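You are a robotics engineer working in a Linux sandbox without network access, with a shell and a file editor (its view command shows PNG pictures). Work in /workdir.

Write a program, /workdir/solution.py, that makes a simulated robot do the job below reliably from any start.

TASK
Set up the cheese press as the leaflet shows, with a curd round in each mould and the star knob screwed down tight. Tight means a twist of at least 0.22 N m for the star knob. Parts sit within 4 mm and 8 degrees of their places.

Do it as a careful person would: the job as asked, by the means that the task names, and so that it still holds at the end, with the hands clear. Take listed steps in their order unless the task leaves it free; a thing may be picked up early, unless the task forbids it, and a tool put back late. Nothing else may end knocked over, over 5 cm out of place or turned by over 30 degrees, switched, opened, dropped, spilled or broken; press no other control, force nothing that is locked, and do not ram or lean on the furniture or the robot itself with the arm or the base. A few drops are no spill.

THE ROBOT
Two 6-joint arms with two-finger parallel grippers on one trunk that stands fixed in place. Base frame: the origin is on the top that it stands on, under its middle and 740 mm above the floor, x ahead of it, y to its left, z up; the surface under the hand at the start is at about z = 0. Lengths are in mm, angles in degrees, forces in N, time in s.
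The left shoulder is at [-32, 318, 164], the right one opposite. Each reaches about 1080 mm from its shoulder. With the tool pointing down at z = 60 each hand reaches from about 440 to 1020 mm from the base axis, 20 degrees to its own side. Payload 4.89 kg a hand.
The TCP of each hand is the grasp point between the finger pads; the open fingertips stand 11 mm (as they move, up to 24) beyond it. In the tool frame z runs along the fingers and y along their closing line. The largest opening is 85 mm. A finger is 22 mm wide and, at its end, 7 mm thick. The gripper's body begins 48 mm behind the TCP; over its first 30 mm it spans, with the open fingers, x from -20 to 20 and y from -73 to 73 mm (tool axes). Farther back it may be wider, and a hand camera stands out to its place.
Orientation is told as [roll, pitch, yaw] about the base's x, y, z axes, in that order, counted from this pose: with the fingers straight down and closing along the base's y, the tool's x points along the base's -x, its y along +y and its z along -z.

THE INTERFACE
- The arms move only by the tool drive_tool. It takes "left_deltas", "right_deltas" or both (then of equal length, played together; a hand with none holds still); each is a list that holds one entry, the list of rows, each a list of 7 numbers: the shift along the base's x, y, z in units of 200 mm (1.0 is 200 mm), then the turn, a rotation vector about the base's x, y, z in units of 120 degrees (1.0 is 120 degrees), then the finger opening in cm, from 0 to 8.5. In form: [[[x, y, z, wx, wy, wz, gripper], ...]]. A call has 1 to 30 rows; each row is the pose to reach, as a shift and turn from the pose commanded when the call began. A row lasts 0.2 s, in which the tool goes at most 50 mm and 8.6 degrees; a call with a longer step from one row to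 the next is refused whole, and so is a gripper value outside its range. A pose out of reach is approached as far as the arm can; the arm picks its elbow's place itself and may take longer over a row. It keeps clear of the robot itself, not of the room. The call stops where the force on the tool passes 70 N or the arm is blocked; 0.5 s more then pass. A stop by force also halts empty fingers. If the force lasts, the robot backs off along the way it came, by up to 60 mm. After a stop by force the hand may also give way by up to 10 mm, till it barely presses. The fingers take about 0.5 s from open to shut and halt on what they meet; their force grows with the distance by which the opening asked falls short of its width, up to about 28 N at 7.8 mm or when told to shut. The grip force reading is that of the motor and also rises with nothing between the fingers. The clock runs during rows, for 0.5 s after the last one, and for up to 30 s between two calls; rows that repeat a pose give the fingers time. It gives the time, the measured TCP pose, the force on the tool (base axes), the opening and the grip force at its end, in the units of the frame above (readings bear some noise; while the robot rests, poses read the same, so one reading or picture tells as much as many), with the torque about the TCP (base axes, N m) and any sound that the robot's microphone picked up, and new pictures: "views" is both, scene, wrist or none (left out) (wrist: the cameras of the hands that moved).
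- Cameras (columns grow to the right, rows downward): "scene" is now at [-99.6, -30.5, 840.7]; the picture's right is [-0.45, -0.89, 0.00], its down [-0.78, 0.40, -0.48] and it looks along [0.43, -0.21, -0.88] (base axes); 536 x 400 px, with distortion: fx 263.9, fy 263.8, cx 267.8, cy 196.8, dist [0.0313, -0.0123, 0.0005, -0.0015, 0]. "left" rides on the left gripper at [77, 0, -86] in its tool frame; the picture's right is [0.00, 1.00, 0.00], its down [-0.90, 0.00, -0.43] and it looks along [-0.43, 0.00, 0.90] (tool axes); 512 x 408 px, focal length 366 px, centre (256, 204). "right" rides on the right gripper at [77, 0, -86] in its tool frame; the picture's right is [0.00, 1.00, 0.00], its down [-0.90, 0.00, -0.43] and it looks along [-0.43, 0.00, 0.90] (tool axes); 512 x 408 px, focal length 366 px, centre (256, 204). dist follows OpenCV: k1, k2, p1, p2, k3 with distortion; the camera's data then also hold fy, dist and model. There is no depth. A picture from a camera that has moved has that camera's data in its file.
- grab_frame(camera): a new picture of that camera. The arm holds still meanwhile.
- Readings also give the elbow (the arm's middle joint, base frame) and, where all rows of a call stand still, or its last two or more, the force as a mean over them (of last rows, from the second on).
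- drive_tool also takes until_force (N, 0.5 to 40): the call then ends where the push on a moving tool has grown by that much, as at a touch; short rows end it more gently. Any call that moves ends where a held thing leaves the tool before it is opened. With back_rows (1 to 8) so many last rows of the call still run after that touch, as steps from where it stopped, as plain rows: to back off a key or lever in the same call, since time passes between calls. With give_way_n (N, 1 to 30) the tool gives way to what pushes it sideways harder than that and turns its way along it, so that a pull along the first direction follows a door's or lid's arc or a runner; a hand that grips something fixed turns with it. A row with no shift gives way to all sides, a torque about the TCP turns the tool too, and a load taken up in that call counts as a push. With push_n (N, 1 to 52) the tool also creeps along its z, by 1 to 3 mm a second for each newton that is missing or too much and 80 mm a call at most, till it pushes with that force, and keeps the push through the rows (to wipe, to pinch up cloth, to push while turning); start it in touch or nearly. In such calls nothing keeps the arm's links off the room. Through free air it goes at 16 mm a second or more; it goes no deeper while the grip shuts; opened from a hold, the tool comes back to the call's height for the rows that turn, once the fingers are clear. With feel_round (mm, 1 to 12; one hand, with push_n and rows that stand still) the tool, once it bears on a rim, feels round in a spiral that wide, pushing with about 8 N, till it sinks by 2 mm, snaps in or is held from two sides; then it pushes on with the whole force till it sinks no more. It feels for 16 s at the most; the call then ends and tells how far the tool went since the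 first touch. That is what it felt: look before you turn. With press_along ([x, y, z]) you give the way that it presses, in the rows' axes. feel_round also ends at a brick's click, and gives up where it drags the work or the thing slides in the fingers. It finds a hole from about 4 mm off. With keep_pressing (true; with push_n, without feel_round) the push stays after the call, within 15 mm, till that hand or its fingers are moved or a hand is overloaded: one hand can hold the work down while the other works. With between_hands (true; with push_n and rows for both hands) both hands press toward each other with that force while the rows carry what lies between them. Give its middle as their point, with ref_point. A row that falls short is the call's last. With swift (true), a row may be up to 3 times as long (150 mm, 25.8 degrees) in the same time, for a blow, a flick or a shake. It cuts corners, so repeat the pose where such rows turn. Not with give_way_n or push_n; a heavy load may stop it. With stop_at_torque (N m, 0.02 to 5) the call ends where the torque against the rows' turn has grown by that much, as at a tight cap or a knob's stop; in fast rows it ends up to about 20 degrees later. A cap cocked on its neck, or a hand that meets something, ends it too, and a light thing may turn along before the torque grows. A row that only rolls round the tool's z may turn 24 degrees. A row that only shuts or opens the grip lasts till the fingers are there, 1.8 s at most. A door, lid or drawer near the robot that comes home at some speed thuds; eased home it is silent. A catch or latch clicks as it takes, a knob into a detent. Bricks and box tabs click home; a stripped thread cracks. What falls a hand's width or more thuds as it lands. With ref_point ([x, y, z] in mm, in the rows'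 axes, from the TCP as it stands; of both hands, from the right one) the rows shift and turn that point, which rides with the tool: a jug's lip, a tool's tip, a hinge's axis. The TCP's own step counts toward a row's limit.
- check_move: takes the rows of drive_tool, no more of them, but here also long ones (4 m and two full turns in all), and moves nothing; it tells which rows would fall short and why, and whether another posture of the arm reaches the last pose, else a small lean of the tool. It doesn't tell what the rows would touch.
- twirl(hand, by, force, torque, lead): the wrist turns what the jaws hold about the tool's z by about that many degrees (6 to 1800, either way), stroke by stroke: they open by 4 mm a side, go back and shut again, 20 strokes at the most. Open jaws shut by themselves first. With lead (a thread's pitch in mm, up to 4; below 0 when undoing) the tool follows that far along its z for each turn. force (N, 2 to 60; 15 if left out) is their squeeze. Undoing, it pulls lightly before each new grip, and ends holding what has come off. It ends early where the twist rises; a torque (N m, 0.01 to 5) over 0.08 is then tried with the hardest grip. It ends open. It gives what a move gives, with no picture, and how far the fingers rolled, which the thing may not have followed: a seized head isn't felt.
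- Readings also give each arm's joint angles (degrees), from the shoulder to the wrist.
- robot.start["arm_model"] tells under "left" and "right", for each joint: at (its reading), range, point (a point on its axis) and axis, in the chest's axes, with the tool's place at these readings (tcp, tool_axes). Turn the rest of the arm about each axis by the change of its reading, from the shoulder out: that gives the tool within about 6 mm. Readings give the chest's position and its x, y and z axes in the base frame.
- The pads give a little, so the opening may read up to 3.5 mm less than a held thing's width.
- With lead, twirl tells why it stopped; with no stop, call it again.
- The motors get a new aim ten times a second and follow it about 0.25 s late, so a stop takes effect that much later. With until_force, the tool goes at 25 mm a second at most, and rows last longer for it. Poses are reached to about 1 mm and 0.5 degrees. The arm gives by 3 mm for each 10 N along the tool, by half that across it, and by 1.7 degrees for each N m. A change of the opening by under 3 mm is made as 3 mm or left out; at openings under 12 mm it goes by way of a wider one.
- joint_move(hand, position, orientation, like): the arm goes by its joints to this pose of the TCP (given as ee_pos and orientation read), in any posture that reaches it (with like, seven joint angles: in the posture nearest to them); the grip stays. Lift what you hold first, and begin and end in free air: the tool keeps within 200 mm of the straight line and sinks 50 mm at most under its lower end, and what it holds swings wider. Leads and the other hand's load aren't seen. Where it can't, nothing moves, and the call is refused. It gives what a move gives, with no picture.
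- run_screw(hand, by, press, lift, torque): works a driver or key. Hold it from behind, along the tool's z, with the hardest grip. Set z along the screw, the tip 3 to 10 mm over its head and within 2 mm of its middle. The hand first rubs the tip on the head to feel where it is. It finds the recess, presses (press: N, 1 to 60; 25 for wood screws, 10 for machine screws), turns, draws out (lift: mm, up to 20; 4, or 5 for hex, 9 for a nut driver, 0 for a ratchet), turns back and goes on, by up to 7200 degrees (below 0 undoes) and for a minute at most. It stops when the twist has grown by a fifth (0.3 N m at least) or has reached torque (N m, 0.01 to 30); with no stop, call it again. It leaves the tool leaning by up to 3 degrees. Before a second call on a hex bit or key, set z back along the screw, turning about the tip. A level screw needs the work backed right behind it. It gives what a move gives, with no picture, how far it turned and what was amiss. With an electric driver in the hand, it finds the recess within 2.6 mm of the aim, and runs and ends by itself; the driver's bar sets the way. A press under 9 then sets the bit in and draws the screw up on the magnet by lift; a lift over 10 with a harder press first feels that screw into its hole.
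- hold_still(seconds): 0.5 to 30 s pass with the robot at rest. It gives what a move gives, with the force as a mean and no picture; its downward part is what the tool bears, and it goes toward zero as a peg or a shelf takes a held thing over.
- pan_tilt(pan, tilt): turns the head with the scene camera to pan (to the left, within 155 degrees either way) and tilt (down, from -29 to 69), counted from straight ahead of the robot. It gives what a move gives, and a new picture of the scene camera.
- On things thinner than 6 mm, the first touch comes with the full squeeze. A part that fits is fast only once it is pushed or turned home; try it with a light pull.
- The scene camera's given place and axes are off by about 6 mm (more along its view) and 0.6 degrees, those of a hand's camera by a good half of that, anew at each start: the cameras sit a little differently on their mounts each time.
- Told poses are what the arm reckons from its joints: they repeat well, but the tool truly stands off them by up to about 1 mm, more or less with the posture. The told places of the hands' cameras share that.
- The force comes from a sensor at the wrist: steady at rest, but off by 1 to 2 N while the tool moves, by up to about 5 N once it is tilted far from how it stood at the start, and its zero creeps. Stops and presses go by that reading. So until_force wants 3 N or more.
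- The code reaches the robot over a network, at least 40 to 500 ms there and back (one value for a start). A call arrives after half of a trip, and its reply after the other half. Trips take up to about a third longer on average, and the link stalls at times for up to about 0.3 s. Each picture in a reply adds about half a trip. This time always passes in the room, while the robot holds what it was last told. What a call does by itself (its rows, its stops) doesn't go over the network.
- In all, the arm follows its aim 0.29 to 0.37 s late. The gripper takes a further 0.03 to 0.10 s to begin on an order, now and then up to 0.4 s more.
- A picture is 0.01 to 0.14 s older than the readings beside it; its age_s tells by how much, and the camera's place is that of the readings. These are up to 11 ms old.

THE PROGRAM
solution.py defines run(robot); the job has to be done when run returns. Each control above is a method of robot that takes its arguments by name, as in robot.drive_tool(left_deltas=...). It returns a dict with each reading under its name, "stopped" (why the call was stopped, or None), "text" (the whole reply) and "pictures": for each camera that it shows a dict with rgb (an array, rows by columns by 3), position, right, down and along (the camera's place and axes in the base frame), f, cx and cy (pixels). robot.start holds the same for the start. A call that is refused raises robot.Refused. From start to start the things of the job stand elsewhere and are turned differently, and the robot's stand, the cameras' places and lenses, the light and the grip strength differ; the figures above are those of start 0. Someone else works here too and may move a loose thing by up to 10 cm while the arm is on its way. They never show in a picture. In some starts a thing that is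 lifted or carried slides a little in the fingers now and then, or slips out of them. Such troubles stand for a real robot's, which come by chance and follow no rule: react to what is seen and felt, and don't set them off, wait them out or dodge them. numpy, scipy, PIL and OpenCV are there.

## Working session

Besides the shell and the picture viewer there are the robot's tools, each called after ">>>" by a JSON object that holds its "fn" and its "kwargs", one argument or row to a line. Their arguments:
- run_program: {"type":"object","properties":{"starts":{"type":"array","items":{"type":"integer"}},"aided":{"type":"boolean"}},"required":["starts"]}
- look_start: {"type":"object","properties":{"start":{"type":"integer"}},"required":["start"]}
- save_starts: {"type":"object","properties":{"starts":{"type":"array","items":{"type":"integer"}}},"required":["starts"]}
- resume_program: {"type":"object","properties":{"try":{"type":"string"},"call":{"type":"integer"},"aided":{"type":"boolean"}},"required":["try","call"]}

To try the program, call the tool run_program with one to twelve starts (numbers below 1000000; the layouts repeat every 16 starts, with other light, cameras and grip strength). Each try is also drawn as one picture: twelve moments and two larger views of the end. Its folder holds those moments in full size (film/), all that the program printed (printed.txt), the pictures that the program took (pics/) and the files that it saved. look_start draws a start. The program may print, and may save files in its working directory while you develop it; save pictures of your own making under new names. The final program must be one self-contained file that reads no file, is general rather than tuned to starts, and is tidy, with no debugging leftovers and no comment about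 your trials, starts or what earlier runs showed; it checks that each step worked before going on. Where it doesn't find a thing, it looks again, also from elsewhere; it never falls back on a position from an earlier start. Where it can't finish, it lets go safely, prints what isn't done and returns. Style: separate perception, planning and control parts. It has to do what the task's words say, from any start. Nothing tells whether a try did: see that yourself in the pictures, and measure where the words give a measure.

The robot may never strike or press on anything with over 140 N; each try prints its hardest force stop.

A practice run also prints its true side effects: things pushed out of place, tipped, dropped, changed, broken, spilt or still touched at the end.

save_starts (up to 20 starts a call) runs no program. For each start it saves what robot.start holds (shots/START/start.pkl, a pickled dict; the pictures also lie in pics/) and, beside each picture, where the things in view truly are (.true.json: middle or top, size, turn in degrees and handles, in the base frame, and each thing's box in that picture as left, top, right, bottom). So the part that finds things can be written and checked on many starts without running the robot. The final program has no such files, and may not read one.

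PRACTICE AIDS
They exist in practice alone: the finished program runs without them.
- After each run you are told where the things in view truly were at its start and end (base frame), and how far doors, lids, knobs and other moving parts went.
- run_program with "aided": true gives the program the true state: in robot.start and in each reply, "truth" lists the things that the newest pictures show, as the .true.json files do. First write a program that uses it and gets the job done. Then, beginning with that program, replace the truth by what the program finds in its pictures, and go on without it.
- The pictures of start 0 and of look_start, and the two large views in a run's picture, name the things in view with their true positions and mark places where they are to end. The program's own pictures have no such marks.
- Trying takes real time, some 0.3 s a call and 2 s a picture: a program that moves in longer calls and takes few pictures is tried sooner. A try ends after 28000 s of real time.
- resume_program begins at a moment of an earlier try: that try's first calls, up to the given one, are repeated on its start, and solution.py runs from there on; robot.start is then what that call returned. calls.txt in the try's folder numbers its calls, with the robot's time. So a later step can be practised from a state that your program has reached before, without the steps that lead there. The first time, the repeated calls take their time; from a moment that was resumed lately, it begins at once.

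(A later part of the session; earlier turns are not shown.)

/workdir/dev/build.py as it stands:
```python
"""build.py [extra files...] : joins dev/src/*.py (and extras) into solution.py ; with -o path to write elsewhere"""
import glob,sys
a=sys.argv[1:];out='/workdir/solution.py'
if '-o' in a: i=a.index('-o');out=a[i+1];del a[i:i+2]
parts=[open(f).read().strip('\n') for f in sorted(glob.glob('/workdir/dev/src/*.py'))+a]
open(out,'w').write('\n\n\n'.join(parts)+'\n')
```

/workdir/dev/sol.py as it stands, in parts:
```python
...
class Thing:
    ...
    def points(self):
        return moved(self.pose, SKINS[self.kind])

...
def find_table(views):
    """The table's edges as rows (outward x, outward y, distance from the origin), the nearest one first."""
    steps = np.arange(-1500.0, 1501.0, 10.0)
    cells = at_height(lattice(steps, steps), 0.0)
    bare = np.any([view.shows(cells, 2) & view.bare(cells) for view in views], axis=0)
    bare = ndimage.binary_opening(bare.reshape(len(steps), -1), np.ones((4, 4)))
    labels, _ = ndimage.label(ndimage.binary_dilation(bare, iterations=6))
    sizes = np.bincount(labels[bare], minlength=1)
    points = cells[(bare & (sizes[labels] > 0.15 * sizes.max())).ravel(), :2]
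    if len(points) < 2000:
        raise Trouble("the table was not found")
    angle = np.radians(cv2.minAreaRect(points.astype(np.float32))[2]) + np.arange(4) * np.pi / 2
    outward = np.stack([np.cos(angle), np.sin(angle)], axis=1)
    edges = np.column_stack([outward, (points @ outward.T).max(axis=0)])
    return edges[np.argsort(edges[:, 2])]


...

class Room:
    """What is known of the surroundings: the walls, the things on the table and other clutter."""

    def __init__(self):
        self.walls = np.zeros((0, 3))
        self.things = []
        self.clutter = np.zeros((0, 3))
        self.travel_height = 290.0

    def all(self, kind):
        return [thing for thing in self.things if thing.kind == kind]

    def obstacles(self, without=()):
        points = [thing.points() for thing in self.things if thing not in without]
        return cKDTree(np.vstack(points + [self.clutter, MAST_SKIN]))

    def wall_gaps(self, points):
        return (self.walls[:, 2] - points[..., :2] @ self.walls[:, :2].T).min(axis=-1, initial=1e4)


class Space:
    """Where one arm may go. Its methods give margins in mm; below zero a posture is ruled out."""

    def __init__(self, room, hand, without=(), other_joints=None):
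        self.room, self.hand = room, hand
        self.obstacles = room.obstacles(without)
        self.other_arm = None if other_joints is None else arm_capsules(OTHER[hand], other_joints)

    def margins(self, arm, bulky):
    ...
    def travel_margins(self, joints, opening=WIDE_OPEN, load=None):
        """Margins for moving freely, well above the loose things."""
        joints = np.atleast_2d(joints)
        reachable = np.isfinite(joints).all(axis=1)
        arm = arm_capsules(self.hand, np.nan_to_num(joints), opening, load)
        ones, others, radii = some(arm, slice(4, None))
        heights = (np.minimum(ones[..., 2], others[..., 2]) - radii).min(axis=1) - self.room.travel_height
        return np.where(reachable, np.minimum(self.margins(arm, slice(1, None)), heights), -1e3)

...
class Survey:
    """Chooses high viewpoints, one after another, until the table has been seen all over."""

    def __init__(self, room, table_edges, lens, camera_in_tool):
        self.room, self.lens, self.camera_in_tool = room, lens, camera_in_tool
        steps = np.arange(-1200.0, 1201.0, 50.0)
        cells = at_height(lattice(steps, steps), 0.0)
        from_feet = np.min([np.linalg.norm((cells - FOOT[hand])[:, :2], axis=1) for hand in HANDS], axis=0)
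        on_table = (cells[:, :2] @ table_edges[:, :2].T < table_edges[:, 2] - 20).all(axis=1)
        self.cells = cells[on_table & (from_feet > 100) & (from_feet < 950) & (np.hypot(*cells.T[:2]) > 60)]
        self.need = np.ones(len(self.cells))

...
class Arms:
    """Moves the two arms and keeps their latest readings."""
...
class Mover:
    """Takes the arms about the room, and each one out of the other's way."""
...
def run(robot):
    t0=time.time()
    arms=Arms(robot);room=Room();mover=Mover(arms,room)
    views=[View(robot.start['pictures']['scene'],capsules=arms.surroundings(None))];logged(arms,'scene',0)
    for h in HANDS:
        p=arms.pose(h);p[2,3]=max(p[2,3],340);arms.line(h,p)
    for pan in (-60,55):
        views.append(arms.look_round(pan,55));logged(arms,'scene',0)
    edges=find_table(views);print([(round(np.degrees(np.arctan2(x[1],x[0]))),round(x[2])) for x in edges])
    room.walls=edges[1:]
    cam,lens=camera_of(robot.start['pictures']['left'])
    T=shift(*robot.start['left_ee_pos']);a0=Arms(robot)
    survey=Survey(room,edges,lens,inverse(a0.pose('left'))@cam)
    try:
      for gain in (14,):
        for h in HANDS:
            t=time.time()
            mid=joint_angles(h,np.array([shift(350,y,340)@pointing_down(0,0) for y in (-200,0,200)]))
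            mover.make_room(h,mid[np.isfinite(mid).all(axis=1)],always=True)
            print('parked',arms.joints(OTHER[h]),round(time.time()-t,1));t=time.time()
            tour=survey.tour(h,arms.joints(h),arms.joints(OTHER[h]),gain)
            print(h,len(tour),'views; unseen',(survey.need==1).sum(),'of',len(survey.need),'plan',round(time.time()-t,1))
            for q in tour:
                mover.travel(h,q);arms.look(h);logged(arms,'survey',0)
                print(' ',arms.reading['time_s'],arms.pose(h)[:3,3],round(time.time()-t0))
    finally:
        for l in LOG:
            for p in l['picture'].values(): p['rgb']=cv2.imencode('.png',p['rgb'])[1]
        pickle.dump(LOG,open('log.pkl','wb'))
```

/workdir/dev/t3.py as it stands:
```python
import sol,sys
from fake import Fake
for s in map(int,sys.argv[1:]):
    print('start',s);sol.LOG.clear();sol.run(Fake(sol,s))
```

```bash
cd /workdir; python3 - <<'E'
p='/workdir/dev/src/10_view.py';s=open(p).read()
s=s.replace("distance from the origin), the nearest one first.","distance from the origin).")
s=s.replace("""    edges = np.column_stack([outward, (points @ outward.T).max(axis=0)])
    return edges[np.argsort(edges[:, 2])]
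""","""    return np.column_stack([outward, (points @ outward.T).max(axis=0)])
""")
open(p,'w').write(s)
p='/workdir/dev/src/25_room.py';s=open(p).read()
a=s.index("class Room");b=s.index("    def all(")
s=s[:a]+'''HIGH_TRAVEL, LOW_TRAVEL = 290.0, 75.0


class Room:
    """What is known of the surroundings: the table's edges, the things on it and other clutter."""

    def __init__(self, edges):
        self.edges = edges
        self.things = []
        self.clutter = np.zeros((0, 3))
        self.travel_height = HIGH_TRAVEL

'''+s[b:]
a=s.index("    def wall_gaps");b=s.index("class Space")
s=s[:a]+'''    def within_edges(self, points):
        return self.edges[:, 2] - points[..., :2] @ self.edges[:, :2].T

    def wall_gaps(self, points):
        """A wall is assumed at each edge of the table; behind the robot it is assumed farther out."""
        return (self.within_edges(points) + 300 * (self.edges[:, 0] < -0.3)).min(axis=-1)

    def floor(self, points):
        """The least height for free travel; beyond the table there may be furniture."""
        return np.where(self.within_edges(points).min(axis=-1) > -60, self.travel_height, HIGH_TRAVEL)


'''+s[b:]
s=s.replace("""        heights = (np.minimum(ones[..., 2], others[..., 2]) - radii).min(axis=1) - self.room.travel_height
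""","""        heights = np.min([(ends[..., 2] - radii - self.room.floor(ends)).min(axis=1) for ends in (ones, others)], axis=0)
""")
open(p,'w').write(s)
p='/workdir/dev/src/27_survey.py';s=open(p).read()
s=s.replace("room, table_edges, lens","room, lens").replace("(cells[:, :2] @ table_edges[:, :2].T < table_edges[:, 2] - 20).all(axis=1)","room.within_edges(cells).min(axis=1) > 20")
open(p,'w').write(s)
p='/workdir/dev/e_survey.py';s=open(p).read()
s=s.replace("arms=Arms(robot);room=Room();mover=Mover(arms,room)","arms=Arms(robot)").replace("room.walls=edges[1:]","room=Room(edges);mover=Mover(arms,room)").replace("Survey(room,edges,","Survey(room,")
open(p,'w').write(s)
E
python3 dev/build.py -o dev/sol.py dev/e_survey.py && cd dev && python3 t3.py 2 8 10; rm -f log.pkl
```

```text
start 2
[(43, 685), (133, 364), (-137, 386), (-47, 1115)]
parked [ 95.99017219 -21.99746151  61.99087565  39.99341415  90.
 -72.7725331 ] 0.0
left 9 views; unseen 144 of 537 plan 0.3
  13.0 [ 300. -200.  335.] 1
  15.2 [ 300. -400.  335.] 1
  18.0 [ 600. -300.  335.] 1
  26.8 [600.   0. 335.] 1
  28.4 [600. 100. 335.] 1
  31.2 [300. 200. 335.] 1
  34.0 [300. 300. 335.] 1
  39.0 [-200.    0.  335.] 2
  47.6 [-200.  100.  335.] 2
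parked [128.00659942 -21.99260586  61.99586407  40.00325822  90.
 -54.93174454] 0.0
right 5 views; unseen 21 of 537 plan 0.4
  53.8 [-100. -200.  335.] 2
  60.6 [ 400. -100.  335.] 2
  69.2 [ 800. -400.  335.] 2
  79.4 [ 600. -600.  335.] 2
  82.2 [ 400. -700.  335.] 2
start 8
[(0, 880), (90, 790), (180, 150), (-90, 690)]
there is no free way for the right arm
parked [ 80.         -22.          62.          40.          90.
  -2.18268513] 4.1
left 13 views; unseen 61 of 547 plan 0.4
  10.8 [600. 200. 335.] 5
  15.2 [500. 300. 335.] 5
  18.0 [600. 600. 335.] 5
  19.8 [700. 500. 335.] 5
  24.2 [700. 100. 335.] 5
  29.0 [ 200. -400.  335.] 5
  33.6 [200.   0. 335.] 5
  38.0 [100.   0. 335.] 5
  40.8 [200. 200. 335.] 5
  44.4 [400. 600. 335.] 5
  47.2 [100. 600. 335.] 5
  56.0 [ 500. -300.  335.] 5
  57.6 [ 600. -300.  335.] 5
parked [ 95.986436   -22.00623372  62.00647451  40.00024079  90.
 119.986436  ] 1.0
right 2 views; unseen 27 of 547 plan 0.3
  66.8 [ 100. -100.  335.] 7
  71.4 [ 600. -500.  335.] 7
start 10
[(90, 690), (180, 150), (-90, 780), (0, 890)]
parked [ 96.         -22.          62.          40.          90.
 -42.85636664] 0.0
left 11 views; unseen 112 of 547 plan 0.4
  9.6 [500. 100. 335.] 1
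  12.4 [600. 300. 335.] 1
  17.0 [700.   0. 335.] 1
  20.2 [ 400. -300.  335.] 1
  22.4 [ 200. -400.  335.] 1
  25.6 [ 600. -300.  335.] 1
  30.2 [100.   0. 335.] 1
  33.0 [200. 100. 335.] 1
  36.6 [400. 500. 335.] 1
  38.2 [300. 500. 335.] 1
  47.0 [700. 400. 335.] 1
there is no free way for the left arm
parked [ 80.01074332 -22.00022071  62.00520082  40.00498011  90.
 120.01074332] 3.1
right 4 views; unseen 29 of 547 plan 0.2
  55.6 [-100. -200.  335.] 5
  61.4 [ 600. -500.  335.] 5
  64.2 [ 700. -600.  335.] 5
  68.0 [ 200. -600.  335.] 5
```

```bash
cd /workdir; python3 dev/build.py dev/e_survey.py
```

```text
(no output)
```

>>> {"fn": "run_program", "kwargs": {
  "starts": [0,8,5,11],
  "aided": true
}}

```text
start 0: the program ran to its end; ended at 81 s after 35 calls; force stops 0; side effects: none; picture: runs/009_start0/film.png
truly, at the start (base frame, mm): drip pan middle [60.0, -118.0, 12.0], turned 53.0 degrees; cheese mould middle [268.0, -57.0, 28.0], turned -157.0 degrees; curd round middle [384.0, -526.0, 29.0], turned -169.0 degrees; wooden follower middle [420.0, -155.0, 26.0], turned 22.0 degrees; cheese mould middle [303.0, 35.0, 28.0], turned 138.0 degrees; curd round middle [690.0, -471.0, 23.0], turned 179.0 degrees; wooden follower middle [597.0, -561.0, 26.0], turned 71.0 degrees; press bar middle [358.0, -102.0, 8.0], turned 38.0 degrees; press spring middle [362.0, -217.0, 15.0], turned -99.0 degrees; thrust washer middle [436.0, -573.0, 11.0], turned -108.0 degrees; star knob middle [465.0, -336.0, 11.0], turned -60.0 degrees; cheese slate middle [399.0, -516.0, 3.0], turned -40.0 degrees; leaflet middle [705.0, -54.0, 133.0], turned -45.0 degrees; drying board middle [561.0, -376.0, 14.0], turned -35.0 degrees; press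 base middle [271.0, -294.0, 91.0], turned -45.0 degrees
truly, at the end (base frame, mm): drip pan middle [60.0, -118.0, 12.0], turned 53.0 degrees; cheese mould middle [268.0, -57.0, 28.0], turned -157.0 degrees; wooden follower middle [420.0, -155.0, 26.0], turned 22.0 degrees; cheese mould middle [303.0, 35.0, 28.0], turned 138.0 degrees; curd round middle [690.0, -471.0, 23.0], turned 179.0 degrees; wooden follower middle [597.0, -561.0, 26.0], turned 71.0 degrees; press bar middle [358.0, -102.0, 8.0], turned 38.0 degrees; press spring middle [362.0, -217.0, 15.0], turned -99.0 degrees; star knob middle [465.0, -336.0, 11.0], turned -60.0 degrees; mortar middle [1070.0, -337.0, 45.0], turned 25.0 degrees; drying board middle [561.0, -376.0, 14.0], turned -35.0 degrees; leaflet middle [705.0, -54.0, 133.0], turned -45.0 degrees
[(45, 665), (135, 346), (-135, 389), (-45, 1131)]
parked [ 96.  -22.2  62.3  40.3  90.  -46.8] 5.0
left 9 views; unseen 139 of 537 plan 0.3
  16.1 [ 300.  -200.2  334.9] 16
  18.8 [ 299.9 -400.1  335.3] 19
  22.0 [ 600.2 -299.4  335.1] 23
  31.3 [ 6.000e+02 -2.000e-01  3.346e+02] 31
  33.5 [499.5  99.5 335.2] 34
  36.7 [300.9 200.  335. ] 38
  40.0 [299.3 300.  334.8] 41
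  45.6 [-1.991e+02  1.000e-01  3.353e+02] 48
  54.8 [-200.2  100.1  335.1] 57
parked [128.2 -22.   62.   40.1  90.2 -54.5] 2.8
right 4 views; unseen 26 of 537 plan 0.5
  61.9 [ 100.1 -100.3  335.8] 65
  66.7 [ 400.  -599.9  334.8] 70
  70.0 [ 599.7 -700.4  335.1] 74
  80.7 [ 799.6 -399.7  335.1] 84

start 8: the program ran to its end; ended at 100 s after 37 calls; force stops 0; side effects: none; picture: runs/009_start8/film.png
truly, at the start (base frame, mm): drip pan middle [248.0, 253.0, 12.0], turned 4.0 degrees; cheese mould middle [238.0, 366.0, 28.0], turned 82.0 degrees; curd round middle [125.0, -177.0, 29.0], turned -91.0 degrees; wooden follower middle [102.0, 14.0, 26.0], turned -83.0 degrees; cheese mould middle [467.0, 245.0, 28.0], turned -91.0 degrees; curd round middle [105.0, 95.0, 23.0], turned 159.0 degrees; wooden follower middle [260.0, -179.0, 26.0], turned -89.0 degrees; press bar middle [436.0, 36.0, 8.0], turned -145.0 degrees; press spring middle [357.0, -85.0, 15.0], turned 29.0 degrees; thrust washer middle [525.0, -255.0, 5.0], turned 8.0 degrees; star knob middle [268.0, -306.0, 11.0], turned -139.0 degrees; leaflet middle [672.0, 103.0, 133.0], turned -78.0 degrees; mortar middle [769.0, -545.0, 45.0], turned -20.0 degrees; drying board middle [354.0, -220.0, 14.0], turned -90.0 degrees
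truly, at the end (base frame, mm): drip pan middle [248.0, 253.0, 12.0], turned 4.0 degrees; cheese mould middle [238.0, 366.0, 28.0], turned 82.0 degrees; wooden follower middle [102.0, 14.0, 26.0], turned -83.0 degrees; cheese mould middle [467.0, 245.0, 28.0], turned -91.0 degrees; curd round middle [105.0, 95.0, 23.0], turned 159.0 degrees; wooden follower middle [260.0, -179.0, 26.0], turned -89.0 degrees; press bar middle [436.0, 36.0, 8.0], turned -145.0 degrees; press spring middle [357.0, -85.0, 15.0], turned 29.0 degrees; thrust washer middle [525.0, -255.0, 5.0], turned 8.0 degrees; star knob middle [268.0, -306.0, 11.0], turned -139.0 degrees; mortar middle [769.0, -545.0, 45.0], turned -20.0 degrees
[(90, 790), (180, 150), (-90, 690), (0, 900)]
there is no free way for the right arm
parked [ 79.8 -21.9  61.9  39.8  90.   -2.2] 13.0
left 13 views; unseen 61 of 547 plan 0.4
  22.3 [600.4 199.6 335. ] 26
  27.7 [500.1 300.6 335.8] 30
  31.5 [599.5 600.6 333.8] 34
  34.3 [699.7 498.7 335.6] 37
  39.7 [699.7 100.9 334.7] 42
  45.5 [ 200.4 -400.5  335.8] 48
  51.1 [200.2   0.  334.8] 54
  56.7 [9.99e+01 2.00e-01 3.35e+02] 60
  60.5 [200.2 199.9 334.5] 64
  65.0 [399.6 600.2 334.9] 69
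  68.8 [100.8 599.1 334.9] 73
  79.1 [ 500.  -299.9  335.8] 83
  81.7 [ 600.5 -299.7  334.4] 86
parked [ 96.5 -21.8  61.8  39.9  90.3 120.5] 6.4
right 2 views; unseen 27 of 547 plan 0.4
  93.3 [  99.4 -100.   334.8] 96
  98.9 [ 600.2 -500.5  334.8] 102

start 5: the program ran to its end; ended at 76 s after 36 calls; force stops 0; side effects: none; picture: runs/009_start5/film.png
truly, at the start (base frame, mm): drip pan middle [115.0, 160.0, 12.0], turned -124.0 degrees; cheese mould middle [-94.0, -59.0, 28.0], turned 120.0 degrees; curd round middle [441.0, -474.0, 23.0], turned 105.0 degrees; wooden follower middle [610.0, -339.0, 26.0], turned -63.0 degrees; cheese mould middle [286.0, 9.0, 28.0], turned 53.0 degrees; wooden follower middle [594.0, -190.0, 26.0], turned 176.0 degrees; press bar middle [38.0, -184.0, 8.0], turned -47.0 degrees; press spring middle [316.0, -94.0, 15.0], turned 80.0 degrees; thrust washer middle [407.0, -132.0, 13.0], turned 156.0 degrees; star knob middle [383.0, -284.0, 11.0], turned -162.0 degrees; drying board middle [449.0, -207.0, 14.0], turned -42.0 degrees; leaflet middle [567.0, 206.0, 133.0], turned -56.0 degrees; cheese slate middle [340.0, -349.0, 3.0], turned -45.0 degrees; press base middle [201.0, -153.0, 91.0], turned -45.0 degrees
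truly, at the end (base frame, mm): drip pan middle [115.0, 160.0, 12.0], turned -124.0 degrees; cheese mould middle [-94.0, -59.0, 28.0], turned 120.0 degrees; curd round middle [441.0, -474.0, 23.0], turned 105.0 degrees; wooden follower middle [610.0, -339.0, 26.0], turned -63.0 degrees; cheese mould middle [286.0, 9.0, 28.0], turned 53.0 degrees; wooden follower middle [594.0, -190.0, 26.0], turned 176.0 degrees; press spring middle [316.0, -94.0, 15.0], turned 80.0 degrees; thrust washer middle [407.0, -132.0, 13.0], turned 156.0 degrees; star knob middle [383.0, -284.0, 11.0], turned -162.0 degrees; cheese slate middle [340.0, -349.0, 3.0], turned -45.0 degrees
[(45, 721), (135, 495), (-135, 346), (-45, 1018)]
parked [112.4 -22.   62.   40.2  90.2 -23.2] 5.2
left 11 views; unseen 87 of 558 plan 0.4
  16.9 [ 400.  -199.1  335.7] 18
  19.4 [ 300.  -400.3  334.3] 21
  22.9 [ 700.3 -199.9  335.3] 24
  32.0 [5.995e+02 4.000e-01 3.351e+02] 31
  33.8 [600.1  99.8 335.2] 33
  36.8 [400.  199.8 335.4] 36
  38.5 [299.8 199.7 334. ] 39
  41.6 [1.001e+02 1.000e-01 3.353e+02] 42
  45.8 [-199.7  201.   335.1] 47
  50.6 [-200.4   99.7  334.9] 52
  56.7 [200.3 599.1 335.3] 58
parked [ 112.   -21.9   61.9   39.9   89.9 -119.8] 6.7
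right 3 views; unseen 13 of 558 plan 0.4
  66.7 [-100.2 -200.1  335.3] 69
  73.2 [ 700.2 -400.3  334.2] 76
  76.0 [ 499.6 -599.4  335.3] 79

start 11: the program ran to its end; ended at 74 s after 37 calls; force stops 0; side effects: none; picture: runs/009_start11/film.png
truly, at the start (base frame, mm): drip pan middle [60.0, 251.0, 12.0], turned 169.0 degrees; cheese mould middle [276.0, 191.0, 28.0], turned -52.0 degrees; wooden follower middle [292.0, -432.0, 26.0], turned 59.0 degrees; cheese mould middle [422.0, 233.0, 28.0], turned 58.0 degrees; curd round middle [-31.0, -301.0, 23.0], turned -179.0 degrees; wooden follower middle [229.0, -255.0, 26.0], turned -90.0 degrees; press bar middle [372.0, -62.0, 8.0], turned 68.0 degrees; press spring middle [284.0, -97.0, 15.0], turned 84.0 degrees; thrust washer middle [221.0, -167.0, 5.0], turned 95.0 degrees; star knob middle [7.0, -105.0, 11.0], turned 59.0 degrees; leaflet middle [680.0, -50.0, 133.0], turned -73.0 degrees; mortar middle [719.0, -595.0, 45.0], turned -20.0 degrees; drying board middle [304.0, -270.0, 14.0], turned -90.0 degrees
truly, at the end (base frame, mm): drip pan middle [60.0, 251.0, 12.0], turned 169.0 degrees; cheese mould middle [276.0, 191.0, 28.0], turned -52.0 degrees; curd round middle [206.0, -397.0, 23.0], turned -171.0 degrees; wooden follower middle [292.0, -432.0, 26.0], turned 59.0 degrees; cheese mould middle [422.0, 233.0, 28.0], turned 58.0 degrees; press bar middle [372.0, -62.0, 8.0], turned 68.0 degrees; star knob middle [7.0, -105.0, 11.0], turned 59.0 degrees
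[(0, 880), (90, 760), (180, 190), (-90, 750)]
parked [112.1 -22.1  62.2  40.3  90.2  -9.9] 5.5
left 12 views; unseen 85 of 576 plan 0.4
  15.7 [400.1 100.4 334.8] 17
  18.7 [500.4 299.4 334.7] 20
  21.6 [700.1 500.3 334.7] 23
  24.4 [399.8 500.4 335.4] 26
  26.9 [200.6 599.8 334.8] 28
  36.0 [700.  400.  335.3] 35
  39.5 [599.9   0.6 335.3] 39
  42.4 [ 599.7 -300.   334.9] 43
  45.4 [ 399.8 -400.1  335. ] 46
  49.1 [   0.5 -199.9  334.6] 50
  54.0 [1.997e+02 2.000e-01 3.353e+02] 56
  57.2 [-99.7 200.3 334.9] 60
parked [112.  -22.   62.   40.1  89.9 -14.8] 2.5
right 3 views; unseen 23 of 576 plan 0.4
  63.3 [   0.  -199.9  335.6] 66
  69.2 [ 700.  -500.7  334.6] 73
  73.5 [ 199.2 -599.6  335.1] 77
```

```bash
cd /workdir; ls runs
```

```text
002_start8
003_start8
004_start8
005_start8
006_start8
007_start8
008_start8
009_start0
009_start11
009_start5
009_start8
```

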